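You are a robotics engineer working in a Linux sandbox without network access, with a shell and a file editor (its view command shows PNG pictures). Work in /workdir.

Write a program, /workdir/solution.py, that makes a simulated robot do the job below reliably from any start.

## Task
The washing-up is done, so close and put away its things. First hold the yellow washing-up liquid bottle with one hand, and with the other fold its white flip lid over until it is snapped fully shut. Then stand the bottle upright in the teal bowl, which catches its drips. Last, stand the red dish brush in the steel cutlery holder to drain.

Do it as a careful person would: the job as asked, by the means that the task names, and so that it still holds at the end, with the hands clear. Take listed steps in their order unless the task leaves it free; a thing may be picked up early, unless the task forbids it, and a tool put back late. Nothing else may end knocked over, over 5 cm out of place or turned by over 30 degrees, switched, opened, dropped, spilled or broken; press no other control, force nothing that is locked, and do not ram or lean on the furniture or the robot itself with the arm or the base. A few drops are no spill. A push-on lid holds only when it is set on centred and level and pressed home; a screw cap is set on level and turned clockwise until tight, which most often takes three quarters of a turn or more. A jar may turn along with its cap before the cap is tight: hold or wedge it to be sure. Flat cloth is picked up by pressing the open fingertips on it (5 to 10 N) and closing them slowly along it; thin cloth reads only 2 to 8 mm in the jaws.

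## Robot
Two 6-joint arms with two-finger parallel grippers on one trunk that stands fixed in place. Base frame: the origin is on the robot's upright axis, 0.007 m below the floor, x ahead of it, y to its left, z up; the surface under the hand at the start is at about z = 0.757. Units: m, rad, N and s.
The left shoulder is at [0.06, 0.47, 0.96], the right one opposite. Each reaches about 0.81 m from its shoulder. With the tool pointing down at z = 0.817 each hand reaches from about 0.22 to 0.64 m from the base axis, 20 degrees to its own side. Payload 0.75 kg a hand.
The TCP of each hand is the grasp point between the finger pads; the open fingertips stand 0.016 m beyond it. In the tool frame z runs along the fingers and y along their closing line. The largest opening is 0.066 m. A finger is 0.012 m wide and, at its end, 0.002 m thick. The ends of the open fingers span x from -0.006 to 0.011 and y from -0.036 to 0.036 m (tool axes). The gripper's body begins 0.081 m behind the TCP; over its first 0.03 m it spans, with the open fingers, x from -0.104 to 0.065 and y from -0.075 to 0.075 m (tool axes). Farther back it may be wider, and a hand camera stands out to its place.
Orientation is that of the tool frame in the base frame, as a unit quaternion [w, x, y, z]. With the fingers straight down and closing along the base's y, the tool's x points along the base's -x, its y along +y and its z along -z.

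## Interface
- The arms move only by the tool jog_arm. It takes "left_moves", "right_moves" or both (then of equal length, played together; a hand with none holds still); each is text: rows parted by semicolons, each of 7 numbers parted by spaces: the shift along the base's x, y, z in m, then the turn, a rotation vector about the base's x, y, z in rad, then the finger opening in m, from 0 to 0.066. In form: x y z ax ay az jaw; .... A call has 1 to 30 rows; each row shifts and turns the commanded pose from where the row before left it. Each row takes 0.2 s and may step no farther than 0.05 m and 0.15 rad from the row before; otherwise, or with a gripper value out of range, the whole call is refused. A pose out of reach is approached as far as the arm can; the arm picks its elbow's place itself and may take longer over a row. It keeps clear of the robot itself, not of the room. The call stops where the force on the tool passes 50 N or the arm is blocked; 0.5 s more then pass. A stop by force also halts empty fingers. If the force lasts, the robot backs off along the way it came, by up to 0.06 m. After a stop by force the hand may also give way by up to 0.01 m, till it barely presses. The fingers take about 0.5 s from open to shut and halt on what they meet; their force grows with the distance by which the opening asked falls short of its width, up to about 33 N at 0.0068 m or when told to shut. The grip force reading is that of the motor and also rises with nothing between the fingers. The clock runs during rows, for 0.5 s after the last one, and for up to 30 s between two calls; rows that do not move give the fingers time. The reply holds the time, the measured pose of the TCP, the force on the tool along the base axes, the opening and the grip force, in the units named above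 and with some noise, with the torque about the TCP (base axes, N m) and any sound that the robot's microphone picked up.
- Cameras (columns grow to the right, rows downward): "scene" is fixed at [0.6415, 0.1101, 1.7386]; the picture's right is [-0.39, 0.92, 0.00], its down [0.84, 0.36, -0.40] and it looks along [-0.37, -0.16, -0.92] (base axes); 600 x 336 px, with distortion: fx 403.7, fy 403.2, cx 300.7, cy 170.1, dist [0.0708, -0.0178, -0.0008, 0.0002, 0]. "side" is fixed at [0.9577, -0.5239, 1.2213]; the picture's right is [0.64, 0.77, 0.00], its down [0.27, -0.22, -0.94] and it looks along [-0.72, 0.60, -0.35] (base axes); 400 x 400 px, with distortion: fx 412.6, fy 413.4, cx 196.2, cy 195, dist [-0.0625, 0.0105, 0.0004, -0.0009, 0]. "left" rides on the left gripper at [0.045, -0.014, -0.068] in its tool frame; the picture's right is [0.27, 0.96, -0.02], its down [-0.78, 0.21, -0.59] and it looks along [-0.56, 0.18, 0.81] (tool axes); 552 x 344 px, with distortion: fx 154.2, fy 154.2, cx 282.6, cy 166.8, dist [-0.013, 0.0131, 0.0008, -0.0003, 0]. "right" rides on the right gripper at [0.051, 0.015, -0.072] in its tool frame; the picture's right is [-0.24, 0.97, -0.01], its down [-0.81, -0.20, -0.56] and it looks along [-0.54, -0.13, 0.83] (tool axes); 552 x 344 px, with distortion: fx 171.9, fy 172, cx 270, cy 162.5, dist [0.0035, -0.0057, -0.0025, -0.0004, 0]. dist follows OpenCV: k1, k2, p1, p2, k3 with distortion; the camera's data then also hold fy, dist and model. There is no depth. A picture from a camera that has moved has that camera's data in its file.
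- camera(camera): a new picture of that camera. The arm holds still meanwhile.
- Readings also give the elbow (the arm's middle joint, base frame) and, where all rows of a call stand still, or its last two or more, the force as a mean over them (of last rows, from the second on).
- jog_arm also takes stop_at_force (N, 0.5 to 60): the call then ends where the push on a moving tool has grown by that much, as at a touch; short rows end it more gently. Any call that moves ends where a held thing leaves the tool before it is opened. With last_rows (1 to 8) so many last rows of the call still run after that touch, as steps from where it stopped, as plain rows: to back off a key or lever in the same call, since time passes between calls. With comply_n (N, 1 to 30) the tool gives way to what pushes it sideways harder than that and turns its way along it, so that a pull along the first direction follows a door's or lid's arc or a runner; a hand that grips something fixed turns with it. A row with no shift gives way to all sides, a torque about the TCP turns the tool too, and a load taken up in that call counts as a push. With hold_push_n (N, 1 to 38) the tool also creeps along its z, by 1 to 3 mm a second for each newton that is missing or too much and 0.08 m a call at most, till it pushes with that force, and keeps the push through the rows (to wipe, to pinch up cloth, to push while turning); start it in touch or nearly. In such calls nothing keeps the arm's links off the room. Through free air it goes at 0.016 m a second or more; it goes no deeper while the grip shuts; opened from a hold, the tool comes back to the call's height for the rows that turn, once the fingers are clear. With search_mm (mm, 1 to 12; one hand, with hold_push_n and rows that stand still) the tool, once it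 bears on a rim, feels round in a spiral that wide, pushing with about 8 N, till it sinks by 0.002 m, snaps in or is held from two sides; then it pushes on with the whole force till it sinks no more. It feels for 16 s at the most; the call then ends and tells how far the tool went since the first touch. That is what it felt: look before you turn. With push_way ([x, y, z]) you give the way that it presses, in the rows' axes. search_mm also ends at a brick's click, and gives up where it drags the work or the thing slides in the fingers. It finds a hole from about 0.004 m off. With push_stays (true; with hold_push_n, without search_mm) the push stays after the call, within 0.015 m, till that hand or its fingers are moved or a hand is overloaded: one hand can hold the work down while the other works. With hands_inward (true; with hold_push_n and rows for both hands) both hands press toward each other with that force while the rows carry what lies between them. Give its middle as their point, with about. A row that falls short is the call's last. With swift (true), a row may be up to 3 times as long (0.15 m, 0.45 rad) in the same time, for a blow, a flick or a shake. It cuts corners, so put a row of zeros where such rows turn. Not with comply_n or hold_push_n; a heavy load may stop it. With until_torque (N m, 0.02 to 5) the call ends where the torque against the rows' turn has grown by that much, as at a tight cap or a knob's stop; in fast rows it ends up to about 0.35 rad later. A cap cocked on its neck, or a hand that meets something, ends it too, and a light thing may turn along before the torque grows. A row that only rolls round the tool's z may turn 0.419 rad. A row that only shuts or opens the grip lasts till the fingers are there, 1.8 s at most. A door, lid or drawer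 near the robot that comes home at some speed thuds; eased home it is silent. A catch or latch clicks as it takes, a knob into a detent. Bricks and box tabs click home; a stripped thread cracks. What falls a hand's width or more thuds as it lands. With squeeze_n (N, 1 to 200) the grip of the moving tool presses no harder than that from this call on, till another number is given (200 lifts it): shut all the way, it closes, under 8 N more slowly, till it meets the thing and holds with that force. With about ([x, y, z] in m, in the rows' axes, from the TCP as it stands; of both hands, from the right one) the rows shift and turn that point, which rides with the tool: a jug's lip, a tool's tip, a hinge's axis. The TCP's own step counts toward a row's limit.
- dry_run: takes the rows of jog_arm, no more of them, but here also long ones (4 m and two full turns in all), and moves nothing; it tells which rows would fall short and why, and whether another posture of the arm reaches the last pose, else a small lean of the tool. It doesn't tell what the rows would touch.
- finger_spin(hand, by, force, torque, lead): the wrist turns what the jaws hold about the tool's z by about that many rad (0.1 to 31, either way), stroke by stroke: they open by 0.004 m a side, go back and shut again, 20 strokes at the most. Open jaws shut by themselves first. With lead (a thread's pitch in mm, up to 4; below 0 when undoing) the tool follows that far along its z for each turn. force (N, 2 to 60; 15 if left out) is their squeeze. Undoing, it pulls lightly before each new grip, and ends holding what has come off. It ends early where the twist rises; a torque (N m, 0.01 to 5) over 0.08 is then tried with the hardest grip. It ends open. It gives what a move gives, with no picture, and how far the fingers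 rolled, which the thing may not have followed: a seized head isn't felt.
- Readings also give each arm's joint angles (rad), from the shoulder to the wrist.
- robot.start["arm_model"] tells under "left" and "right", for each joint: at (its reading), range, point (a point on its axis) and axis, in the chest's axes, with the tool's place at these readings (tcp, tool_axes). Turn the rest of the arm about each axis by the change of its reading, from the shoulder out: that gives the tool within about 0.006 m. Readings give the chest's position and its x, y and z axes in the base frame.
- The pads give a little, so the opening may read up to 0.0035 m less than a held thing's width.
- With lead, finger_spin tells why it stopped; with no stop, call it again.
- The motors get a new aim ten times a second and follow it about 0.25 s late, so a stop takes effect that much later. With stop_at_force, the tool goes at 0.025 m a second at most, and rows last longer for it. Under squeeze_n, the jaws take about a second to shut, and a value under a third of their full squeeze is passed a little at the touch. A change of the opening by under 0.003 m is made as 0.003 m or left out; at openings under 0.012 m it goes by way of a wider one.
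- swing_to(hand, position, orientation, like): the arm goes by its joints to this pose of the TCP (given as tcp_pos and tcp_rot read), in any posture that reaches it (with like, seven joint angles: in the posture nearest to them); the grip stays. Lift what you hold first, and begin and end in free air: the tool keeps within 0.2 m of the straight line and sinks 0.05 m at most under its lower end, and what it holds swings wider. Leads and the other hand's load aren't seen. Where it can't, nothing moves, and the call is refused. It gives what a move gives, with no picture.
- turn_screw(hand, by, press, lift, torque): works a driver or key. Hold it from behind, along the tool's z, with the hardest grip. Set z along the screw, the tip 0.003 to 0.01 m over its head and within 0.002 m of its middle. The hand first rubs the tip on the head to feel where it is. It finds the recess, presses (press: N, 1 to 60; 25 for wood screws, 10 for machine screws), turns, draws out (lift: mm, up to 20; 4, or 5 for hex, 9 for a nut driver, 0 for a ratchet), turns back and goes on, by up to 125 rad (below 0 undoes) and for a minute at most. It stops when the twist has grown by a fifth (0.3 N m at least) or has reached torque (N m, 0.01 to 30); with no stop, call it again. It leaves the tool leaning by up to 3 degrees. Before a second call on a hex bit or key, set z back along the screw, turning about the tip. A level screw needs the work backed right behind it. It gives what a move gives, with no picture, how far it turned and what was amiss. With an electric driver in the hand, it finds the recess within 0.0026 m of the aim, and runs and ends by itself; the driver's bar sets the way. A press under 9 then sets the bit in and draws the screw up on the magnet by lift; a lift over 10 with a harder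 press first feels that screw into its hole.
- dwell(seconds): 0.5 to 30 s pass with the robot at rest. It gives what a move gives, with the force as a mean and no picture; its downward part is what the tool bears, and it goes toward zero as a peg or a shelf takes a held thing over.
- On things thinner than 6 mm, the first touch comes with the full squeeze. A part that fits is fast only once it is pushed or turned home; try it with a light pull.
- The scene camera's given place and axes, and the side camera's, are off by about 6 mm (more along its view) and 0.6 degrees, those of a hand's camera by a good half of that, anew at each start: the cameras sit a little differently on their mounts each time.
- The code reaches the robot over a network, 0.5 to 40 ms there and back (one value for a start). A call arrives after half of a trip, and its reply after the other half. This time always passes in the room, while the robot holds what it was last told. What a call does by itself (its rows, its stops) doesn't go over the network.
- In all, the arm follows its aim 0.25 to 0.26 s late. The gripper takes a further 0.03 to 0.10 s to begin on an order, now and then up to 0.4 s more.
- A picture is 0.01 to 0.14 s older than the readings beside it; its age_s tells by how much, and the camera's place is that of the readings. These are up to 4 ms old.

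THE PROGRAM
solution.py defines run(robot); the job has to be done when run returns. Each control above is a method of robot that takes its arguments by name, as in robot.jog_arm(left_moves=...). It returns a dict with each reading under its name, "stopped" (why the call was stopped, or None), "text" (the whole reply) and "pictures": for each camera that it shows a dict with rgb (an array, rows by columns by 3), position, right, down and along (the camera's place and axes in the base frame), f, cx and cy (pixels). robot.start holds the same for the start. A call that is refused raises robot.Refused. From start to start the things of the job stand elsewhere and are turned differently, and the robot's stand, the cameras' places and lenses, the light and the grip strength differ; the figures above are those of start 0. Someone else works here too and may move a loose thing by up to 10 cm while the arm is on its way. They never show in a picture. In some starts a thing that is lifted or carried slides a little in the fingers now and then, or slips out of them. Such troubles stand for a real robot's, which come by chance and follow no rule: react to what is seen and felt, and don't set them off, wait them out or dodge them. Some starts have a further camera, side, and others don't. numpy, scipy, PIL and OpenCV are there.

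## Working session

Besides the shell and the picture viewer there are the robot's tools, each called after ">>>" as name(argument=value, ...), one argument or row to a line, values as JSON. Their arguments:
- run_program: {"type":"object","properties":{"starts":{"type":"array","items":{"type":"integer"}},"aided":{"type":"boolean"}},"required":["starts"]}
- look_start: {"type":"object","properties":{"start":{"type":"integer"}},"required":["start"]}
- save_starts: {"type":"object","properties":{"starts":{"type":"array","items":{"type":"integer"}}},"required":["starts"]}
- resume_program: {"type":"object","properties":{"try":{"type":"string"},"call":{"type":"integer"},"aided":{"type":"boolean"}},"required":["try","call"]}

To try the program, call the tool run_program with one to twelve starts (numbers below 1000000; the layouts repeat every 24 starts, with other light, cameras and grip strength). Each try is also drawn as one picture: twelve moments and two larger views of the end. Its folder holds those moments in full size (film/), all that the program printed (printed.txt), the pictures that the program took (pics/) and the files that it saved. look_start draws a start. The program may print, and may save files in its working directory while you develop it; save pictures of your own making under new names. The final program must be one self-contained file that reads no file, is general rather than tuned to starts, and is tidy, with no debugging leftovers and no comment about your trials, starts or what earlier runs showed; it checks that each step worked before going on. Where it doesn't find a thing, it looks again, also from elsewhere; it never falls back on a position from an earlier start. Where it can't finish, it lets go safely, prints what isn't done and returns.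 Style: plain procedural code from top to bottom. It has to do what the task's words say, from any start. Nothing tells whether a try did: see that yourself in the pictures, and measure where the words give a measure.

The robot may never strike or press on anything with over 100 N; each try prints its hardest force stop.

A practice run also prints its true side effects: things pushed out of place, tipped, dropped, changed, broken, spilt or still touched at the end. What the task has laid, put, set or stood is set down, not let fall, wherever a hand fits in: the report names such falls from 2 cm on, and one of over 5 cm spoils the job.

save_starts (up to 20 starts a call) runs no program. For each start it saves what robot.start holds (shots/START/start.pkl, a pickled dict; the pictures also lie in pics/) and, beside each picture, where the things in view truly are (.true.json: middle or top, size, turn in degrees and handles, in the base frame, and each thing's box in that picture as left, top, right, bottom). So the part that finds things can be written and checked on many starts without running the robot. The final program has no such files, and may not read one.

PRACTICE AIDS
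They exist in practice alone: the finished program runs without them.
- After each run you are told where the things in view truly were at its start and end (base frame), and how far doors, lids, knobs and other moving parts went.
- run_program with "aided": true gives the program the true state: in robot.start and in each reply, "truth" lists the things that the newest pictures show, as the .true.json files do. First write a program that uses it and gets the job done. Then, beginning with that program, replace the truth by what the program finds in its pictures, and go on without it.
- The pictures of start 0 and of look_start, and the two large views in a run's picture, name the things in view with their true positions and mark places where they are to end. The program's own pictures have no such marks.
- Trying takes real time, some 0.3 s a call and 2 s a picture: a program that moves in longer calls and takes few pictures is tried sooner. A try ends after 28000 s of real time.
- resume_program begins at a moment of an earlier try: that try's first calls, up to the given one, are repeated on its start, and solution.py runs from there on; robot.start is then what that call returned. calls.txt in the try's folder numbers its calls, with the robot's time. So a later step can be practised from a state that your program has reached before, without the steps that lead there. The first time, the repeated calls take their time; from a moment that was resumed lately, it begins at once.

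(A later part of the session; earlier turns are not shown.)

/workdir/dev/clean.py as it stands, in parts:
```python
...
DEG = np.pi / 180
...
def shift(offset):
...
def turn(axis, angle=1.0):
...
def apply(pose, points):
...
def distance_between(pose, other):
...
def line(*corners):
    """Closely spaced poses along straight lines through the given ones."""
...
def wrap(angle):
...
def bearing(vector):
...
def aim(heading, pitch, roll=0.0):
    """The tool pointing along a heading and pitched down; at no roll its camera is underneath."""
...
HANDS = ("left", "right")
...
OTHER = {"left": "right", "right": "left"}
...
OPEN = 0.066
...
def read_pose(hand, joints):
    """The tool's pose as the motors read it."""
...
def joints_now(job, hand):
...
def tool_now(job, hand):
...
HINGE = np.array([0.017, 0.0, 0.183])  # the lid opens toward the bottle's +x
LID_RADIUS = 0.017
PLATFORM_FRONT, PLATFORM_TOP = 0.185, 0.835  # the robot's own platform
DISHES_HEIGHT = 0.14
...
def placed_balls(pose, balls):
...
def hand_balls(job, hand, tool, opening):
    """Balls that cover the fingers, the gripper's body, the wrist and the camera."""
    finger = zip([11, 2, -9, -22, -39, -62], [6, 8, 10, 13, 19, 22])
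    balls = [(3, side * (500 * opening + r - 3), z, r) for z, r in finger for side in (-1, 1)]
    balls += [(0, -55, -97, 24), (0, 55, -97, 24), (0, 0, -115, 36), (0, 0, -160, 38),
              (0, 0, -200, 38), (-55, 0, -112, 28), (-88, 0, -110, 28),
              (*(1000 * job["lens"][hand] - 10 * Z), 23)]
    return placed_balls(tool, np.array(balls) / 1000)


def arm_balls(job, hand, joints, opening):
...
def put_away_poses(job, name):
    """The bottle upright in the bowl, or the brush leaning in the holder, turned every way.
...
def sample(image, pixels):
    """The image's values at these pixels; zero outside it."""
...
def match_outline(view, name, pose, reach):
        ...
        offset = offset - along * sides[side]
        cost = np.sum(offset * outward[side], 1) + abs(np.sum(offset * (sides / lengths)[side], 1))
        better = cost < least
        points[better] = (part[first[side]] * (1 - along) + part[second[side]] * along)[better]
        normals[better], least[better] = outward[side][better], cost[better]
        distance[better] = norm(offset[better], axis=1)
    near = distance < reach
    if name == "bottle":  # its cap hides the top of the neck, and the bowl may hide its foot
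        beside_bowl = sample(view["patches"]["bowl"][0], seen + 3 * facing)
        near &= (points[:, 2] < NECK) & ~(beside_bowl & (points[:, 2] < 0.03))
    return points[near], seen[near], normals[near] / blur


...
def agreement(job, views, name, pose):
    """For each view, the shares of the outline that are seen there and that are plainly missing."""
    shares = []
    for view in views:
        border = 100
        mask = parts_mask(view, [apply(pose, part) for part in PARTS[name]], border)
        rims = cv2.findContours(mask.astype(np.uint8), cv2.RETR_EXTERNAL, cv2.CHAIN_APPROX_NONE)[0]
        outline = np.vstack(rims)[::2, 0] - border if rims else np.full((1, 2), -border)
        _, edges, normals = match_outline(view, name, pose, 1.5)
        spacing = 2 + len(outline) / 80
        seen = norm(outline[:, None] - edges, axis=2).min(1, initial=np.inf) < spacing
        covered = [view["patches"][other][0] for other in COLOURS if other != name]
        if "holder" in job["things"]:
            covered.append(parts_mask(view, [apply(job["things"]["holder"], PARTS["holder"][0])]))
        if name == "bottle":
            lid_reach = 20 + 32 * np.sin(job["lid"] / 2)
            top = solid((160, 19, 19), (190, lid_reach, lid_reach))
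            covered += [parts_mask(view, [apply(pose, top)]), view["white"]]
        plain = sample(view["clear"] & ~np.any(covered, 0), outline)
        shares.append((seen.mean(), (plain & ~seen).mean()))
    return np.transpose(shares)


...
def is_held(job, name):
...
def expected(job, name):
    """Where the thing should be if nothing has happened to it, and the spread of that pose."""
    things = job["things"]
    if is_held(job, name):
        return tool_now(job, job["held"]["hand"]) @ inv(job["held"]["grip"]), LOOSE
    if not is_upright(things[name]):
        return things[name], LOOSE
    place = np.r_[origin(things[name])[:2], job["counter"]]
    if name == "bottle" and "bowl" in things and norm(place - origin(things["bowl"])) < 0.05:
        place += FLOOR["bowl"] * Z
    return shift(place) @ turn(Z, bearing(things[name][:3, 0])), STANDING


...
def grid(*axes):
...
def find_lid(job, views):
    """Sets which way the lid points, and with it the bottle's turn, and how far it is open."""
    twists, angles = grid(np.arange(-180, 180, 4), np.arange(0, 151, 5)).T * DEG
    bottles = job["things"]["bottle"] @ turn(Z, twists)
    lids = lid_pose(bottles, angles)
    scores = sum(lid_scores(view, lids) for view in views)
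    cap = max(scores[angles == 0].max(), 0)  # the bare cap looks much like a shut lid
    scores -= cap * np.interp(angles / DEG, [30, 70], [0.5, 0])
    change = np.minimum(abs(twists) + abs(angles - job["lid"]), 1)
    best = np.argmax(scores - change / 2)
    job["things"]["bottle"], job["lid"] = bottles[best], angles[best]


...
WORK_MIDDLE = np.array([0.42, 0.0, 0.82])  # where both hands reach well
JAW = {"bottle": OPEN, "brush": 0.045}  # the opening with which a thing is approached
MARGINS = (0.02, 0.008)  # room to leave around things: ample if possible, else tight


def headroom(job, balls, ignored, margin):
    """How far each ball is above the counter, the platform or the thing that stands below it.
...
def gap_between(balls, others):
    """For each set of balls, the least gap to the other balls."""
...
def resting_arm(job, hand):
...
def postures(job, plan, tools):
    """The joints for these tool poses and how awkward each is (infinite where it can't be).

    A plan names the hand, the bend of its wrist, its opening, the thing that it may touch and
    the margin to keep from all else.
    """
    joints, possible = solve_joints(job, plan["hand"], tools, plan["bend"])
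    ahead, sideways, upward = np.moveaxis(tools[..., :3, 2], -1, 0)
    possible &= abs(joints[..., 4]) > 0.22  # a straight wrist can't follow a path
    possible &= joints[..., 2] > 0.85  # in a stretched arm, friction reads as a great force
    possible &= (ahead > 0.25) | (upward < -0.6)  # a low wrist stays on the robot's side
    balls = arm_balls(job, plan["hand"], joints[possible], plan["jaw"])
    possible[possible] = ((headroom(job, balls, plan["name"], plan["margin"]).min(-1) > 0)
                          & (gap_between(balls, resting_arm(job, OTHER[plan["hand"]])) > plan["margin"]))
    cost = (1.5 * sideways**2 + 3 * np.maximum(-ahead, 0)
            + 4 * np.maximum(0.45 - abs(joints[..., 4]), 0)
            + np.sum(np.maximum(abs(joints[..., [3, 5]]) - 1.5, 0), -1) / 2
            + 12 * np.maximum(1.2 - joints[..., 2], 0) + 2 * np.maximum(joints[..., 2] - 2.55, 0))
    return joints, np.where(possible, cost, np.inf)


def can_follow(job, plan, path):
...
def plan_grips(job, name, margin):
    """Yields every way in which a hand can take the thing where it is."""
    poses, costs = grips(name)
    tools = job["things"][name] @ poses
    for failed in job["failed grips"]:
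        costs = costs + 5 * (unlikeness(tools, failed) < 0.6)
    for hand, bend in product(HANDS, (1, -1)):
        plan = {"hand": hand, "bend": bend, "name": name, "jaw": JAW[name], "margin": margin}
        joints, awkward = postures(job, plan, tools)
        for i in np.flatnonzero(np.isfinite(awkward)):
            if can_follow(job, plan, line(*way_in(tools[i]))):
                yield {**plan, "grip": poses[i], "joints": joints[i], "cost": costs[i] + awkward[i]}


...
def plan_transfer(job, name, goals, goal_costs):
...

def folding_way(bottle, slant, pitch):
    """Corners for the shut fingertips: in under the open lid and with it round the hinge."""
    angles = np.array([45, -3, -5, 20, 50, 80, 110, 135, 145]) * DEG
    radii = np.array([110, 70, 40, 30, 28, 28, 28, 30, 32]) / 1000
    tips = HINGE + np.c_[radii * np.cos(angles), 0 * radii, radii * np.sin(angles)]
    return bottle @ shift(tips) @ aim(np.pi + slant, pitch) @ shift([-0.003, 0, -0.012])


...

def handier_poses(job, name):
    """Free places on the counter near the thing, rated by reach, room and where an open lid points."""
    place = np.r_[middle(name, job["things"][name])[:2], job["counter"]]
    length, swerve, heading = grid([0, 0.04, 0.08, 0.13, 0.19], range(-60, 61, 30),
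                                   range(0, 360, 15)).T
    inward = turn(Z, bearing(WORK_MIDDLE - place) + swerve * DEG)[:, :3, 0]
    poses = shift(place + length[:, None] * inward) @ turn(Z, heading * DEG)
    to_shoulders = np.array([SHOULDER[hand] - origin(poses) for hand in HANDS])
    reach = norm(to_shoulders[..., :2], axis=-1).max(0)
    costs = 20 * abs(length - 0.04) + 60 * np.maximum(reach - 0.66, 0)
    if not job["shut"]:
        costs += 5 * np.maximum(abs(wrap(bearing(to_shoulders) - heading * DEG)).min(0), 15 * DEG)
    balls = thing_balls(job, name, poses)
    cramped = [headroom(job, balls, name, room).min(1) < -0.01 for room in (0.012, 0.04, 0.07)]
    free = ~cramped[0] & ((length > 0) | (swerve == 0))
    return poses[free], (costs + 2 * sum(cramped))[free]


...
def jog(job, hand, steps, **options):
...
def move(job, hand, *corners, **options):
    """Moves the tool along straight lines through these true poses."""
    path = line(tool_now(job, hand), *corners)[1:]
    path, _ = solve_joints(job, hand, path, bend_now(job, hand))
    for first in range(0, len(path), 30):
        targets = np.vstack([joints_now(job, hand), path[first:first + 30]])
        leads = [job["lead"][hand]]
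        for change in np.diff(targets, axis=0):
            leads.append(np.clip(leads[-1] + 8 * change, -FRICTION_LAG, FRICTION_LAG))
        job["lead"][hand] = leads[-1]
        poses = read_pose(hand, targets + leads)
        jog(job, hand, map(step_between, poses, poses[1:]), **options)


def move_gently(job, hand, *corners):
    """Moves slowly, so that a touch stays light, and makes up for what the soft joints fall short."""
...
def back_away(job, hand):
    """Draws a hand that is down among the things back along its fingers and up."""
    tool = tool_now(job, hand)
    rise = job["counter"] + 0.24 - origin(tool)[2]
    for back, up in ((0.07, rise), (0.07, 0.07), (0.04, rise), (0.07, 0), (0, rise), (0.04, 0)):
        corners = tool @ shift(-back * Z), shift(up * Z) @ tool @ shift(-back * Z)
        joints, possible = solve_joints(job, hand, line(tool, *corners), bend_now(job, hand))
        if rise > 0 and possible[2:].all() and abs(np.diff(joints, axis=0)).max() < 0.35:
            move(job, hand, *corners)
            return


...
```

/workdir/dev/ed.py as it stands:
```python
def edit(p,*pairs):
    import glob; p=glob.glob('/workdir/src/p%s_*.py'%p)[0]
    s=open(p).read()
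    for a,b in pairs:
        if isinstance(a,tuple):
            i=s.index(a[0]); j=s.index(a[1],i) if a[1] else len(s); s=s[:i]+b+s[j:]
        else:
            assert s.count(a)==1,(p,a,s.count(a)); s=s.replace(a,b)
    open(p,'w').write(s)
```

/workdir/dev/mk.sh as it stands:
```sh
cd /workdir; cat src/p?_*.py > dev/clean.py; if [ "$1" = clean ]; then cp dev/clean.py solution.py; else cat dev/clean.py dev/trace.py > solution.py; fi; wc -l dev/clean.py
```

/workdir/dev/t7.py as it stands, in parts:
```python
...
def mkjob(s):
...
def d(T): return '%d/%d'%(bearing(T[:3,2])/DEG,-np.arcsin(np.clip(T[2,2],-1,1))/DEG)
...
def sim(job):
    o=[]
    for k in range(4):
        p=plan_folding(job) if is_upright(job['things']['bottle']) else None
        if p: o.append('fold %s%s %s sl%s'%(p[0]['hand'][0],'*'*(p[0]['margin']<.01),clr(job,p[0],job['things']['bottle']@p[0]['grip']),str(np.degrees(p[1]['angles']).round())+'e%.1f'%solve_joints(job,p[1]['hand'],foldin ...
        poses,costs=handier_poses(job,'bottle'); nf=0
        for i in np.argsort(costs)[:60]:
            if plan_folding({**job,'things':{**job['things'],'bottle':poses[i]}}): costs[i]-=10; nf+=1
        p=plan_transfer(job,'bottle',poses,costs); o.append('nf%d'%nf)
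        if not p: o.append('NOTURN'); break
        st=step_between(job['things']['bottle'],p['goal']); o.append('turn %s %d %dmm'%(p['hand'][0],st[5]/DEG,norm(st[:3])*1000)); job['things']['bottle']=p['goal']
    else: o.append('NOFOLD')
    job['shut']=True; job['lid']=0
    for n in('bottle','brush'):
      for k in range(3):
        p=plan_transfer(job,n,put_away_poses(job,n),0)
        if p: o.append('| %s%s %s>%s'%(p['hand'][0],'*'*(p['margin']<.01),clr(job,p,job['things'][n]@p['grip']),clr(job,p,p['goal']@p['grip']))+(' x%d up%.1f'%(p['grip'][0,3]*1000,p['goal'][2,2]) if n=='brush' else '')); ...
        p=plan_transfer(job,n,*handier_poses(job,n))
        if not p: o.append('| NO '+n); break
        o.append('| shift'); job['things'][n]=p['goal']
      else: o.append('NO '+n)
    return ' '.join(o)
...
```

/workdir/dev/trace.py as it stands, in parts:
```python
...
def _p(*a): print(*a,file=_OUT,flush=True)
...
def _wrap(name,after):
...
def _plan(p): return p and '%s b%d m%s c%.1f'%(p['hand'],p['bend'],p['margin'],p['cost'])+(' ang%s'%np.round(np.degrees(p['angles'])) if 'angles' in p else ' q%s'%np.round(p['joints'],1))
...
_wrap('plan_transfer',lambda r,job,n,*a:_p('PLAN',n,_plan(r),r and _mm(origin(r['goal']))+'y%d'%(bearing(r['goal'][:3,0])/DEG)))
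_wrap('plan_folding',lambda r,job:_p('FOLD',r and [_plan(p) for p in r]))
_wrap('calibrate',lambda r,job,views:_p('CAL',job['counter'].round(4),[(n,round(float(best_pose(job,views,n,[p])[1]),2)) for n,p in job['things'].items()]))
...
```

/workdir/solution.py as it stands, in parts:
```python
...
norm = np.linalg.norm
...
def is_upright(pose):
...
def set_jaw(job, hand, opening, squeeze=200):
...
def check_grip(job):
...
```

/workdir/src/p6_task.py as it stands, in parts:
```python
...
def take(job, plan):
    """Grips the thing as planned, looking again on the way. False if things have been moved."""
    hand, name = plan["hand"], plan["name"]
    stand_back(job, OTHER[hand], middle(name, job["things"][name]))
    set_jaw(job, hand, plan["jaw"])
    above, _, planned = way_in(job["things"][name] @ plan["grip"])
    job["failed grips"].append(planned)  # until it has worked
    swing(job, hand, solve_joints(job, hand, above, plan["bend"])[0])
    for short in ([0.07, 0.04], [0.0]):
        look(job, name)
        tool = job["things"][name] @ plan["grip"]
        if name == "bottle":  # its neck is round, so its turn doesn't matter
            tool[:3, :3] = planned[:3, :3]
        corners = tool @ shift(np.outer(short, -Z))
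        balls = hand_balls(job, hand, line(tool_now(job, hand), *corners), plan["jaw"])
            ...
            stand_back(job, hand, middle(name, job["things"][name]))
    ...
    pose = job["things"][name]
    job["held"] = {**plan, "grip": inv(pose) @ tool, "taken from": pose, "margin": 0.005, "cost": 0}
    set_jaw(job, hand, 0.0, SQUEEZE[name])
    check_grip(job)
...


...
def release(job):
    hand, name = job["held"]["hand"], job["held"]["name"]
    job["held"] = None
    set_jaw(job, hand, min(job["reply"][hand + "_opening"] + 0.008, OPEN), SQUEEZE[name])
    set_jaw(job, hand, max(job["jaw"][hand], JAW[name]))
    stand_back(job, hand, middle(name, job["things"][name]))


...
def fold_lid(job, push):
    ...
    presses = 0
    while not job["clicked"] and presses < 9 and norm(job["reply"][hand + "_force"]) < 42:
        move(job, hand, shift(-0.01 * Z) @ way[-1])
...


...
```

View /workdir/pics/a.png

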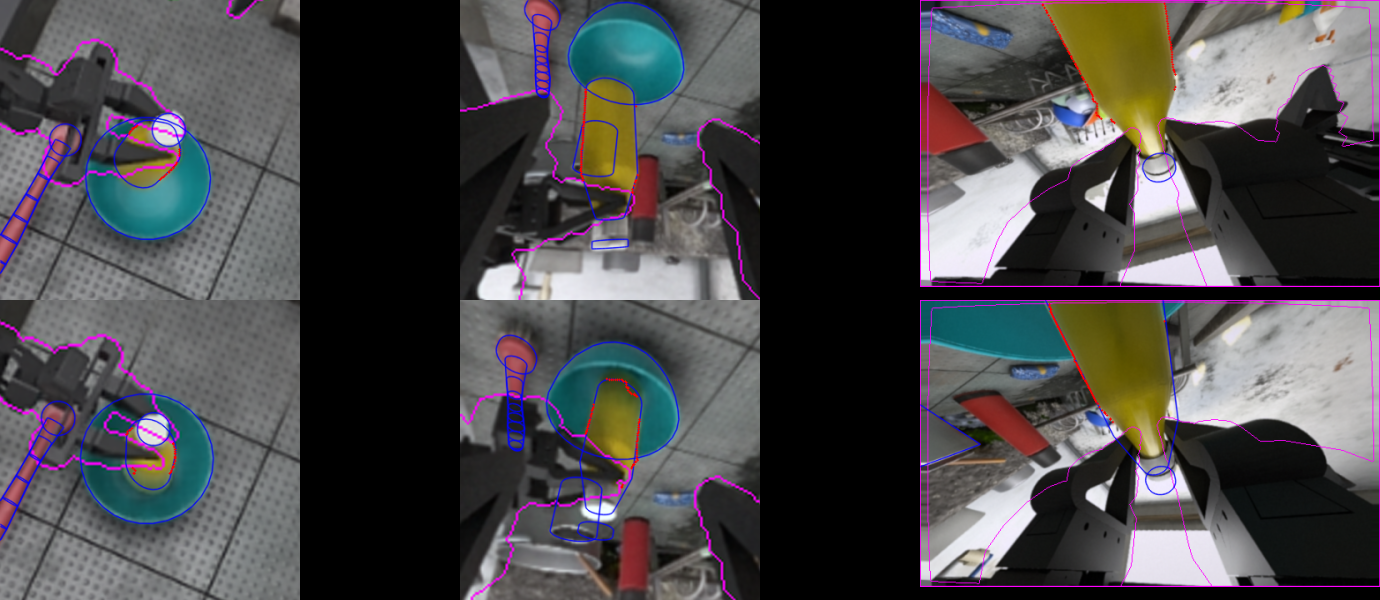

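```bash
cd /workdir/dev; python - <<'E'
from ed import edit
edit(2,(("    balls += [(0, -55, -97, 24)","    return placed_balls(tool"),'''    balls += [(x, y, -92, 20) for x in (-15, 15) for y in (-60, 60)]
    balls += [(0, 0, -115, 36), (0, 0, -160, 38), (0, 0, -200, 38), (-55, 0, -112, 28),
              (-88, 0, -112, 32), (*(1000 * job["lens"][hand] - 10 * Z), 23)]
'''),("PLATFORM_FRONT, PLATFORM_TOP = 0.185, 0.835","PLATFORM_FRONT, PLATFORM_TOP = 0.18, 0.835"))
edit(3,('''        beside_bowl = sample(view["patches"]["bowl"][0], seen + 3 * facing)
''','''        beyond = seen + np.multiply.outer([3, 6, 9], facing)
        beside_bowl = sample(view["patches"]["bowl"][0], beyond).any(0)
'''),
('''        plain = sample(view["clear"] & ~np.any(covered, 0), outline)
''','''        covered = ndimage.maximum_filter(np.any(covered, 0), 5)
        plain = sample(view["clear"] & ~covered, outline)
'''),
('''        if is_held(job, name):
            tools = tool_now(job, job["held"]["hand"]) @ turn(Y, np.arange(-90, 91, 12) * DEG)
''','''        if is_held(job, name):
            widest = {"bottle": 12, "brush": 96}[name]
            swings = turn(Y, np.arange(-widest, widest + 1, 12) * DEG)
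            tools = tool_now(job, job["held"]["hand"]) @ swings
'''),
('''    change = np.minimum(abs(twists) + abs(angles - job["lid"]), 1)
    best = np.argmax(scores - change / 2)
''','''    change = abs(twists) + abs(angles - job["lid"])
    best = np.argmax(scores - (change if is_held(job, "bottle") else np.minimum(change, 1) / 2))
'''))
edit(4,('''JAW = {"bottle": OPEN, "brush": 0.045}  # the opening with which a thing is approached
MARGINS = (0.02, 0.008)  # room to leave around things: ample if possible, else tight
''','''# Room to leave around things, as ample as can be, and the opening that goes with each.
MARGINS = (0.02, 0.008, 0.001)
JAWS = {"bottle": (OPEN, OPEN, OPEN), "brush": (0.045, 0.045, 0.036)}
'''),
(("    possible[possible] = ((headroom","    cost = (1.5"),'''    gaps = gap_between(balls, resting_arm(job, OTHER[plan["hand"]]))
    heights = headroom(job, balls, plan["name"], plan["margin"]).min(-1)
    possible[possible] = (heights > 0) & (gaps > max(plan["margin"], 0.02))
'''),
('''        plan = {"hand": hand, "bend": bend, "name": name, "jaw": JAW[name], "margin": margin}
''','''        plan = {"hand": hand, "bend": bend, "name": name, "margin": margin,
                "jaw": JAWS[name][MARGINS.index(margin)]}
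'''),
(("def folding_way","def handier_poses"),'''def folding_way(bottle, heading, pitch):
    """Corners for the shut fingertips: in under the open lid and with it round the hinge."""
    angles = np.array([45, -3, -5, 20, 50, 80, 110, 135, 148]) * DEG
    radii = np.array([110, 70, 40, 30, 28, 28, 28, 30, 34]) / 1000
    tips = HINGE + np.c_[radii * np.cos(angles), 0 * radii, radii * np.sin(angles)]
    return shift(apply(bottle, tips)) @ aim(heading, pitch) @ shift([-0.003, 0, -0.012])


def plan_pushes(job, hand):
    """Yields the ways in which this hand can fold the lid, with all that its arm sweeps."""
    bottle = job["things"]["bottle"]
    plan = {"hand": hand, "bend": 1, "name": "bottle", "jaw": 0.0, "margin": MARGINS[0]}
    for slant, pitch in grid([0, -12, 12, -24, 24, -35, 35, -45, 45], [48, 38]) * DEG:
        angles = bearing(-bottle[:3, 0]) + slant, pitch
        path = line(*folding_way(bottle, *angles))
        if can_follow(job, plan, path):
            joints, awkward = postures(job, plan, path)
            yield {**plan, "angles": angles, "cost": awkward.max() / 2 + 3 * slant**2 - pitch,
                   "sweep": np.vstack(arm_balls(job, hand, joints[::-2], 0.0))}


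def plan_folding(job):
    """A hold for one hand and a push for the other that keep clear of each other, or None."""
    pushes = {hand: list(plan_pushes(job, hand)) for hand in HANDS}
    for margin in MARGINS[:2] if any(pushes.values()) else ():
        pairs = [(hold, push) for hold in plan_grips(job, "bottle", margin)
                 for push in pushes[OTHER[hold["hand"]]]]
        for hold, push in sorted(pairs, key=lambda pair: pair[0]["cost"] + pair[1]["cost"]):
            balls = arm_balls(job, hold["hand"], hold["joints"], 0.03)
            all_but_fingertips = balls[balls[:, 3] > 0.015]
            if gap_between(all_but_fingertips, push["sweep"]) > 0.025:
                return hold, push
    return None


'''))
edit(5,('''        jog(job, hand, map(step_between, poses, poses[1:]), **options)
''','''        jog(job, hand, map(step_between, poses, poses[1:]), **options)
        if distance_between(read_pose(hand, joints_now(job, hand)), poses[-1]) > 0.045:
            raise RuntimeError(f"the {hand} arm fell short")
'''),
('''            move(job, hand, *corners)
            return
''','''            with suppress(RuntimeError):
                move(job, hand, *corners)
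                return
'''))
edit(6,('''"taken from": pose, "margin": 0.005, "cost": 0}''','''"taken from": pose,
                   "margin": plan["margin"] - 0.01}'''),
('''    hand, name = job["held"]["hand"], job["held"]["name"]
    job["held"] = None''','''    hand, name, wide = (job["held"][key] for key in ("hand", "name", "jaw"))
    job["held"] = None'''),("JAW[name]))","wide))"),
("presses < 9 and","presses < 5 and"))
s=open('t7.py').read()
s=s.replace("str(np.degrees(p[1]['angles']).round())","str(np.degrees([wrap(p[1]['angles'][0]-bearing(-job['things']['bottle'][:3,0])),p[1]['angles'][1]]).round())")
open('t7.py','w').write(s)
s=open('trace.py').read()
s=s.replace("_wrap('plan_folding',lambda r,job:_p('FOLD',r and [_plan(p) for p in r]))","_wrap('fold_lid',lambda r,job,p:_p('FOLDED',_plan(p)))")
open('trace.py','w').write(s)
E
sh mk.sh; export OMP_NUM_THREADS=1; (python t7.py 0 > o1 &  python t7.py 1 > o2; wait); sort -n o1 o2 | cut -c1-140
cat > t24.py <<'E'
from t7 import *
for x,y,yaw in ((.215,-.183,99),(.205,-.1,90),(.22,-.1,-90),(.22,-.15,75),(.23,-.15,110),(.3,-.1,0),(.3,-.1,180)):
    job=mkjob(22); job['shut']=True; job['lid']=0; job['things']['bottle']=put_away_poses(job,'bottle')[0]; n='brush'
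    P=job['things'][n]=shift([x,y,job['counter']])@turn(Z,yaw*DEG)
    p=plan_transfer(job,n,put_away_poses(job,n),0); k='home'
    if not p: p=plan_transfer(job,n,*handier_poses(job,n)); k='shift'
    print(x,y,yaw,[len(list(plan_grips(job,n,m))) for m in MARGINS],k,p and (p['hand'],p['margin'],d(P@p['grip']),round(p['grip'][0,3],3)))
E
python t24.py
```

```text
1286 dev/clean.py
0 nf54 turn r -80 39mm fold l -18/9e1.3 sl[ 0. 48.]e1.5 | l -18/9e1.3>12/9e1.8 | r* 84/90e2.1>-7/5e2.1 x-47 up0.1 24s
1 nf52 turn l 2 80mm fold r 54/18e1.7 sl[-12.  48.]e1.8 | l -9/9e1.9>11/10e2.3 | r* 131/68e1.5>-14/24e1.9 x-18 up0.1 25s
2 fold l* -71/9e1.8 sl[12. 48.]e1.4 | l -15/18e1.6>0/18e2.1 | r* 180/74e1.2>-17/10e1.7 x-23 up0.1 2s
3 fold l -35/9e1.7 sl[12. 48.]e1.3 | l -11/9e1.5>16/9e1.9 | r 102/90e1.4>4/5e1.9 x-47 up0.1 2s
4 fold l -20/9e1.4 sl[-24.  48.]e1.2 | l -12/18e1.2>7/18e2.3 | r* 97/90e1.7>-19/5e1.7 x-23 up0.1 1s
5 fold r 65/9e1.8 sl[-12.  48.]e1.4 | l -14/17e1.6>0/18e2.2 | r 80/89e2.1>-16/5e1.8 x-47 up0.1 2s
6 nf27 turn r 60 80mm fold l -70/18e1.1 sl[24. 48.]e2.0 | r -5/10e2.0>12/10e1.6 | r 85/89e1.9>-19/5e2.2 x-47 up0.1 17s
7 fold l -45/9e1.7 sl[12. 48.]e1.5 | l -13/18e1.4>11/18e2.2 | r 96/90e1.1>-48/-10e1.4 x-53 up-0.2 2s
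8 fold l -13/9e2.1 sl[-35.  38.]e1.1 | l 2/9e1.9>15/9e2.6 | l 176/74e1.6>-5/10e1.6 x-47 up0.1 1s
9 fold l -25/9e1.9 sl[-24.  38.]e0.9 | l -9/9e1.8>12/9e2.1 | r 38/90e1.8>-28/5e1.7 x-47 up0.1 1s
10 fold r 26/18e2.1 sl[24. 38.]e0.9 | l -29/9e1.2>3/9e1.9 | r* -173/74e1.6>-17/10e1.9 x-23 up0.1 2s
11 fold r 18/10e1.3 sl[45. 38.]e1.2 | l -6/9e1.7>23/9e2.3 | shift | r* -165/90e1.2>-19/5e1.8 x-17 up0.1 4s
12 fold l -67/10e1.7 sl[12. 38.]e1.3 | l -3/10e1.4>-3/10e1.2 | r 87/90e1.3>-24/-10e1.5 x-53 up-0.2 1s
13 fold r* 72/0e1.3 sl[-45.  48.]e2.0 | l 0/9e2.1>12/9e2.6 | r* 99/90e1.7>-16/5e1.8 x-17 up0.1 2s
14 fold l -26/10e1.3 sl[-45.  38.]e1.0 | l -26/10e1.3>3/10e1.7 | r 93/90e2.1>-7/5e2.0 x-47 up0.1 2s
15 fold r 45/9e1.6 sl[-12.  48.]e1.4 | l -3/9e1.5>-4/9e2.2 | r 51/90e1.7>-52/5e2.0 x-47 up0.1 1s
16 fold l -40/9e1.7 sl[12. 48.]e1.6 | l -8/9e1.3>11/9e2.3 | r 64/56e2.4>-34/19e1.6 x-19 up-0.2 1s
17 fold r 35/18e2.4 sl[ 0. 38.]e1.2 | l -36/9e1.4>11/10e2.0 | r* 94/89e2.0>-31/5e2.0 x-17 up0.1 1s
18 fold l -51/0e1.1 sl[12. 48.]e1.7 | r -4/9e1.9>19/9e1.2 | r 85/89e2.4>-19/5e2.3 x-47 up0.1 1s
19 nf49 turn l 99 40mm fold r 17/9e1.3 sl[-12.  48.]e1.2 | l 0/9e1.5>3/9e2.2 | r 101/75e2.2>-12/20e1.7 x-48 up0.1 24s
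20 fold r 15/9e1.8 sl[12. 48.]e1.3 | l -8/9e1.5>8/9e1.6 | r 84/90e1.4>-36/-10e1.4 x-53 up-0.2 1s
21 nf60 turn r -94 39mm fold l -17/9e1.5 sl[12. 48.]e1.5 | l -17/18e1.5>-8/18e2.4 | r -120/68e1.5>-21/24e1.9 x-55 up0.1 18s
22 fold r 52/18e2.3 sl[12. 38.]e0.9 | l -44/10e1.2>-4/10e2.4 | r* 95/90e2.2>-7/5e2.1 x-47 up0.1 1s
23 nf51 turn r 68 130mm fold r 24/9e2.1 sl[ 0. 38.]e1.2 | l -15/9e1.2>11/9e1.8 | r 84/90e2.2>-7/5e1.8 x-47 up0.1 20s
0.215 -0.183 99 [0, 10, 86] home ('right', 0.008, '-171/60', np.float64(-0.017))
0.205 -0.1 90 [0, 0, 24] home ('right', 0.001, '140/37', np.float64(-0.022))
0.22 -0.1 -90 [0, 76, 114] home ('right', 0.008, '180/59', np.float64(-0.023))
0.22 -0.15 75 [35, 95, 141] home ('right', 0.001, '165/60', np.float64(-0.017))
0.23 -0.15 110 [10, 76, 184] home ('right', 0.02, '154/68', np.float64(-0.049))
0.3 -0.1 0 [196, 256, 310] home ('right', 0.008, '0/90', np.float64(-0.017))
0.3 -0.1 180 [192, 271, 320] home ('right', 0.02, '180/90', np.float64(-0.047))
```

```bash
cd /workdir/dev; python - <<'E'
from ed import edit
edit(6,(("    presses = 0\n","    move(job, hand, way[0])"),'''    presses, down = 0, np.array([0, 0, -0.014, 0, 0, 0])
    while not job["clicked"] and presses < 5 and norm(job["reply"][hand + "_force"]) < 42:
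        jog(job, hand, [down])
        presses += 1
    jog(job, hand, [-down] * (presses + 2))
'''))
edit(4,('''    if name == "brush":  # it may swing head down in the fingers
''','''    if name == "brush" or not is_upright(job["things"][name]):  # it may swing down in the fingers
'''))
edit(3,('''            widest = {"bottle": 12, "brush": 96}[name]
''','''            widest = 12 if name == "bottle" and is_upright(job["held"]["taken from"]) else 96
'''))
E
cat > inject.py <<'E'

_sih=stand_in_home
def stand_in_home(job,name,goal):
    if name=='bottle' and 'inj' not in _S:
        _S['inj']=1; hand=job['held']['hand']; rng=np.random.default_rng(int(job['counter']*1e7)); P=job['things'][name]
        for k in range(200):
            a=rng.uniform(0,6.3); G=shift(0.03*Z)@P@turn([np.cos(a),np.sin(a),0],0.6)@job['held']['grip']
            T=tool_now(job,hand)
            if can_follow(job,job['held'],line(T,shift(0.03*Z)@T,G)): break
        move(job,hand,shift(0.03*Z)@T,G); _p('INJECT',a); set_jaw(job,hand,OPEN); move(job,hand,G@shift(-0.05*Z)); check_grip(job)
    _sih(job,name,goal)
E
sh mk.sh; cat inject.py >> ../solution.py
```

```text
1286 dev/clean.py
```

>>> run_program(
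  starts=[34,27,31,39],
  aided=true,
)

```text
start 34: the program ran to its end; ended at 590 s after 441 calls; force stops 1, the hardest at 217 N; side effects: dish soap poured by the flow law (a stand-in: does not count); spilled 6 ml or g; something was spilt; picture: runs/017_start34/film.png
truly, at the start (base frame, m): washing-up liquid bottle middle [0.453, -0.105, 0.842], turned 75.0 degrees; flip lid middle [0.461, -0.072, 0.941], turned to 150.0 degrees (shut 0.0, open 150.0); bowl top [0.474, 0.14, 0.759], turned -86.0 degrees; dish brush middle [0.231, -0.103, 0.772], turned -83.0 degrees; spoon holder top [0.429, -0.212, 0.756], turned 22.0 degrees; steel spoon holder middle [0.429, -0.212, 0.81], turned 22.0 degrees; teal bowl middle [0.474, 0.14, 0.79], turned -86.0 degrees
truly, at the end (base frame, m): washing-up liquid bottle middle [0.484, 0.143, 0.85]; flip lid middle [0.48, 0.142, 0.955], turned to 36.4 degrees (shut 0.0, open 150.0); bowl top [0.474, 0.14, 0.759], turned -86.0 degrees; dish brush middle [0.462, -0.2, 0.872], turned -164.0 degrees; spoon holder top [0.429, -0.212, 0.756], turned 22.0 degrees; steel spoon holder middle [0.429, -0.212, 0.81], turned 22.0 degrees; steel wok turner middle [0.506, -0.508, 0.853], turned -158.0 degrees; big wash pot middle [0.417, -0.545, 0.816], turned -104.0 degrees; teal bowl middle [0.474, 0.14, 0.79], turned -86.0 degrees; tumbler middle [0.588, -0.378, 0.798], turned 136.0 degrees
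truly, parts that move: flip lid turns from 0 (shut) to 150 (open) degrees: 150 at the start, -0 to 150 on the way, 36.4 at the end; blue tap lever turns from 0 (shut) to 90 (open) degrees: 0 at the start, 0 to 0 on the way, 0 at the end
Trouble: the bottle is not in the fingers
Trouble: no hand can take the bottle where it is
Trouble: no hand can take the bottle where it is
Trouble: the arm stopped: stopped in row 13 (right hand): the held thing left the tool; the commanded pose is now the measured one
Trouble: the arm stopped: stopped in row 5 (right hand): the held thing left the tool; the commanded pose is now the measured one
Done: shut the lid; stand the bottle in the bowl; stand the brush in the holder

start 27: the program ran to its end; ended at 1218 s after 897 calls; force stops 0; side effects: dish soap tipped; dish soap was dropped, not set down; washing-up liquid bottle was let fall 6 cm into its place; picture: runs/017_start27/film.png
truly, at the start (base frame, m): washing-up liquid bottle middle [0.459, -0.002, 0.836], turned -123.0 degrees; flip lid middle [0.441, -0.031, 0.935], turned to 150.0 degrees (shut 0.0, open 150.0); bowl top [0.529, 0.246, 0.753], turned -138.0 degrees; dish brush middle [0.327, -0.003, 0.766], turned 102.0 degrees; spoon holder top [0.457, -0.167, 0.75], turned -179.0 degrees; steel spoon holder middle [0.457, -0.167, 0.804], turned -179.0 degrees; steel wok turner middle [0.469, -0.409, 0.847], turned -134.0 degrees
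truly, at the end (base frame, m): washing-up liquid bottle middle [0.448, 0.123, 0.771]; flip lid middle [0.538, 0.093, 0.771], turned to 0.0 degrees (shut 0.0, open 150.0); bowl top [0.529, 0.246, 0.753], turned -138.0 degrees; dish brush middle [0.302, 0.005, 0.766], turned 145.0 degrees; spoon holder top [0.457, -0.167, 0.75], turned -179.0 degrees; steel wok turner middle [0.469, -0.409, 0.847], turned -134.0 degrees; steel spoon holder middle [0.457, -0.167, 0.804], turned -179.0 degrees; big wash pot middle [0.403, -0.479, 0.809], turned -80.0 degrees; blue tap lever middle [0.342, -0.642, 1.198], turned to 0.0 degrees (shut 0.0, open 90.0); teal bowl middle [0.529, 0.246, 0.783], turned -138.0 degrees
truly, parts that move: flip lid turns from 0 (shut) to 150 (open) degrees: 150 at the start, 0 to 150 on the way, 0 at the end; blue tap lever turns from 0 (shut) to 90 (open) degrees: 0 at the start, 0 to 0 on the way, 0 at the end
Trouble: the bottle is not in the fingers
Trouble: there is no free way for the bottle
Trouble: there is no free way for the bottle
Trouble: there is no free way for the bottle
Trouble: there is no free way for the bottle
Trouble: the arm stopped: stopped in row 14 (left hand): the held thing left the tool; the commanded pose is now the measured one
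Trouble: the bottle is not in the fingers
Trouble: the bottle is not in the fingers
Trouble: the bottle is not in the fingers
Trouble: the bottle is not in the fingers
Trouble: the bottle is not in the fingers
Trouble: the bottle is not in the fingers
Trouble: the bottle is not in the fingers
Trouble: the bottle is not in the fingers
Trouble: the bottle is not in the fingers
Not done: stand the bottle in the bowl; stand the brush in the holder

start 31: the program ran to its end; ended at 695 s after 591 calls; force stops 0; side effects: dish soap tipped; washing-up liquid bottle was let fall 4 cm into its place; picture: runs/017_start31/film.png
truly, at the start (base frame, m): washing-up liquid bottle middle [0.442, -0.026, 0.843], turned -133.0 degrees; flip lid middle [0.419, -0.051, 0.942], turned to 150.0 degrees (shut 0.0, open 150.0); bowl top [0.406, 0.213, 0.76], turned 72.0 degrees; dish brush middle [0.305, -0.04, 0.773], turned -84.0 degrees; spoon holder top [0.462, -0.223, 0.757], turned -4.0 degrees; steel spoon holder middle [0.462, -0.223, 0.811], turned -4.0 degrees; teal bowl middle [0.406, 0.213, 0.79], turned 72.0 degrees; flask cup middle [0.614, -0.306, 0.985], turned 19.0 degrees
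truly, at the end (base frame, m): washing-up liquid bottle middle [0.569, 0.008, 0.778]; flip lid middle [0.616, 0.09, 0.778], turned to 0.0 degrees (shut 0.0, open 150.0); bowl top [0.406, 0.213, 0.76], turned 72.0 degrees; dish brush middle [0.305, -0.04, 0.773], turned -84.0 degrees; spoon holder top [0.462, -0.223, 0.757], turned -4.0 degrees; teal bowl middle [0.406, 0.213, 0.79], turned 72.0 degrees; steel spoon holder middle [0.462, -0.223, 0.811], turned -4.0 degrees; blue tap lever middle [0.394, -0.605, 1.205], turned to 0.0 degrees (shut 0.0, open 90.0); flask cup middle [0.614, -0.306, 0.985], turned 19.0 degrees; big wash pot middle [0.474, -0.462, 0.816], turned -121.0 degrees
truly, parts that move: flip lid turns from 0 (shut) to 150 (open) degrees: 150 at the start, 0 to 150 on the way, 0 at the end; blue tap lever turns from 0 (shut) to 90 (open) degrees: 0 at the start, 0 to 0 on the way, 0 at the end
Trouble: the bottle is not in the fingers
Trouble: no hand can take the bottle where it is
Trouble: no hand can take the bottle where it is
Trouble: no hand can take the bottle where it is
Trouble: no hand can take the bottle where it is
Trouble: no hand can take the bottle where it is
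Trouble: no hand can take the bottle where it is
Trouble: no hand can take the bottle where it is
Trouble: no hand can take the bottle where it is
Trouble: no hand can take the bottle where it is
Trouble: no hand can take the bottle where it is
Trouble: no hand can take the bottle where it is
Trouble: no hand can take the bottle where it is
Trouble: no hand can take the bottle where it is
Not done: stand the bottle in the bowl; stand the brush in the holder

start 39: the program ran to its end; ended at 726 s after 615 calls; force stops 1, the hardest at 67 N; side effects: dish soap tipped; washing-up liquid bottle was let fall 3 cm into its place; picture: runs/017_start39/film.png
truly, at the start (base frame, m): washing-up liquid bottle middle [0.483, 0.035, 0.845], turned 133.0 degrees; flip lid middle [0.459, 0.06, 0.943], turned to 150.0 degrees (shut 0.0, open 150.0); bowl top [0.364, 0.153, 0.762], turned -21.0 degrees; dish brush middle [0.306, -0.04, 0.774], turned 52.0 degrees; spoon holder top [0.38, -0.239, 0.759], turned 127.0 degrees; teal bowl middle [0.364, 0.153, 0.792], turned -21.0 degrees; steel spoon holder middle [0.38, -0.239, 0.812], turned 127.0 degrees; soap dispenser pump middle [0.59, -0.385, 0.913], slid to -0.0 (shut 0.0, open 0.013)
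truly, at the end (base frame, m): washing-up liquid bottle middle [0.388, -0.067, 0.78]; flip lid middle [0.306, -0.116, 0.778], turned to 0.0 degrees (shut 0.0, open 150.0); bowl top [0.364, 0.153, 0.762], turned -21.0 degrees; dish brush middle [0.306, -0.04, 0.774], turned 52.0 degrees; spoon holder top [0.38, -0.239, 0.759], turned 127.0 degrees; steel spoon holder middle [0.38, -0.239, 0.812], turned 127.0 degrees; teal bowl middle [0.364, 0.153, 0.792], turned -21.0 degrees; soap dispenser pump middle [0.59, -0.385, 0.913], slid to -0.0 (shut 0.0, open 0.013)
truly, parts that move: flip lid turns from 0 (shut) to 150 (open) degrees: 150 at the start, -0 to 150 on the way, 0 at the end; soap dispenser pump slides from 0 (shut) to 13 (open) mm: -0 at the start, -0 to -0 on the way, -0 at the end
Trouble: the bottle is not in the fingers
Trouble: no hand can take the bottle where it is
Trouble: no hand can take the bottle where it is
Trouble: no hand can take the bottle where it is
Trouble: no hand can take the bottle where it is
Trouble: no hand can take the bottle where it is
Trouble: no hand can take the bottle where it is
Trouble: no hand can take the bottle where it is
Trouble: no hand can take the bottle where it is
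Trouble: no hand can take the bottle where it is
Trouble: no hand can take the bottle where it is
Trouble: no hand can take the bottle where it is
Trouble: no hand can take the bottle where it is
Trouble: no hand can take the bottle where it is
Trouble: no hand can take the bottle where it is
Not done: stand the bottle in the bowl; stand the brush in the holder
```

```bash
cd /workdir; cat > dev/f.sh <<'E'
sed -E 's/ [0-9.]*s play.*//; s/ bow[e[][^ ]* q[-0-9.]*//; s/ hol[e[][^ ]* q[-0-9.]*//; s/ bru[e[][^ ]* t[0-9]* q[-0-9.]*//; s/ q \[.*//; s/out of reach, approached as far as the arm can//; s/the arm stopped: //; s/ r[0-9.]* F/ F/' | cut -c1-150
E
echo == 34; grep -A400 INJECT runs/017_start34/trace.txt | grep -vE 'swing|jaw . 0.066|\* ' | sh dev/f.sh | head -42; echo == 27;  grep -A400 INJECT runs/017_start27/trace.txt | grep -vE 'swing|jaw . 0.066|\* ' | sh dev/f.sh | sed -n 4,13p; for s in 31 39; do grep -A400 INJECT runs/017_start$s/trace.txt | grep -m1 LOOK | sh dev/f.sh; done; grep -h 'stop' runs/017_start3[49]/trace.txt | cut -c1-200 | grep -v 'held thing'
```

```text
== 34
INJECT 4.895603225802317
  move 129.4 l 1 [385,9,893] e [0,-2,4] F [7,-12,-12] o 0.066
  !! command stopped in row 5 (left hand): the force on the tool passed its limit at 217 N (the readings are from after the stop); the commanded pose 
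  move 137.9 l 2 [384,8,991] e [4,-3,-4] F [6,-13,-9] o 0.066
LOOK 8 177.7 bote[-3,1,1]y97 t91 q0.87 lid 5 (37 y-164)
PLAN bottle None None
PLAN bottle None None
LOOK 9 222.4 bote[-2,1,1]y101 t90 q0.90 lid 5 (37 y-164)
PLAN bottle None None
PLAN bottle None None
LOOK 10 264.8 bote[-3,0,1]y102 t90 q0.93 lid 5 (37 y-164)
PLAN bottle None None
PLAN bottle right b-1 m0.001 c0.7 q[ 1.1  0.6  1.7  2.8 -0.9  1. ] [382,-34,751]y0
LOOK 11 277.3 bote[-5,-1,1]y102 t91 q0.89 lid 5 (37 y-164)
  move 283.2 r 2 [281,-76,813] e [0,-1,3] F [2,4,6] o 0.066
  move 283.9 r 1 [281,-76,813] e [-1,-1,-2] F [-7,-16,1] o 0.066
  move 285.1 r 1 [281,-76,813] e [0,0,-1] F [-1,-3,-5] o 0.066
LOOK 12 286.1 bote[-5,0,1]y103 t90 q0.94 lid 5 (37 y-164)
  move 290.3 r 1 [289,-78,775] e [0,0,1] F [1,4,6] o 0.066
  jaw r 0.0 0.0338 9.5
  !! command stopped in row 13 (right hand): the held thing left the tool; the commanded pose is now the measured one
  jaw r 0.012 0.012 0.5
  move 302.7 r 2 [278,-69,1059] e [0,1,5] F [-7,-21,-10] o 0.066
LOOK 13 342.3 bote[-4,0,-2]y-10 t0 q0.85 lid 5 (36 y174)
PLAN bottle left b-1 m0.02 c0.6 q[-1.4  0.8  1.4 -1.6 -1.   1.1] [471,140,758]y12
LOOK 14 353.4 bote[-4,0,-2]y-4 t0 q0.85 lid 5 (36 y174)
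  move 359.4 l 2 [263,-74,915] e [1,3,-1] F [-4,19,3] o 0.066
  move 360.1 l 1 [263,-74,915] e [0,-1,0] F [0,19,4] o 0.066
LOOK 15 361.1 bote[-5,0,-2]y-7 t0 q0.82 lid 5 (36 y174)
  move 364.9 l 1 [299,-86,903] e [0,0,-1] F [-4,19,4] o 0.066
  jaw l 0.0 0.0372 8.8
  move 373.0 l 22 [473,140,1021] e [0,-4,-5] F [10,-18,-6] o 0.0326
LOOK 16 376.0 bote[-2,0,-5]y10 t8 q0.95 lid 5 (36 y-170)
  move 380.3 l 9 [478,141,1026] e [-1,0,5] F [1,-3,3] o 0.0322
  move 385.1 l 1 [478,141,924] e [0,3,1] F [1,-4,3] o 0.0322
  move 386.0 l 1 [478,141,924] e [-1,1,-1] F [-9,14,-1] o 0.0322
  move 386.7 l 1 [478,141,924] e [0,-2,-1] F [-8,13,-1] o 0.0322
  move 387.6 l 2 [478,141,914] e [1,0,4] F [2,-4,2] o 0.0324
LOOK 17 388.6 bote[-3,0,-6]y9 t1 q0.93 lid 5 (36 y-167)
  jaw l 0.04 0.0406 0.3
  move 396.5 l 2 [416,139,1022] e [1,-4,2] F [1,3,-9] o 0.066
  move 401.2 r 2 [388,-92,1046] e [1,0,-6] F [-1,0,-11] o 0.066
== 27
LOOK 8 172.1 bote[5,-2,4]y67 t90 q0.96 lid 0 (0 y-30)
PLAN bottle left b-1 m0.008 c0.7 q[-1.   0.5  1.8 -2.8 -0.7 -0.7] [535,244,754]y-167
LOOK 9 185.8 bote[4,0,5]y68 t91 q1.00 lid 0 (0 y-30)
  move 192.1 l 2 [321,128,810] e [0,3,-2] F [1,-4,6] o 0.066
  move 193.0 l 1 [321,128,810] e [-1,0,-1] F [-7,12,3] o 0.066
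LOOK 10 194.0 bote[5,0,5]y68 t91 q0.99 lid 0 (0 y-30)
  move 197.6 l 1 [330,129,772] e [0,-1,3] F [-7,10,5] o 0.066
  move 198.4 l 1 [330,129,772] e [0,0,-1] F [-7,8,5] o 0.066
  jaw l 0.0 0.0343 9.6
  move 206.0 l 1 [331,130,775] e [0,1,-4] F [0,2,-9] o 0.0337
LOOK 8 178.6 bote[-56,-21,53]y-91 t39 q0.63 lid 5 (0 y60)
LOOK 8 177.2 bote[0,-1,2]y123 t90 q0.98 lid 5 (0 y30)
  !! command the arm stopped: stopped in row 5 (left hand): the force on the tool passed its limit at 217 N (the readings are from after the stop); the commanded pose is now the measured one
  * 135.8 jog_arm {'the left wrist leant on something, up to 8 N': '', 'heard': 'click', 'stopped in row 4 (left hand)': 'the force on the tool passed its limit at 67 N
  !! command the arm stopped: stopped in row 4 (left hand): the force on the tool passed its limit at 67 N (the readings are from after the stop); the commanded pose is now the measured one
```

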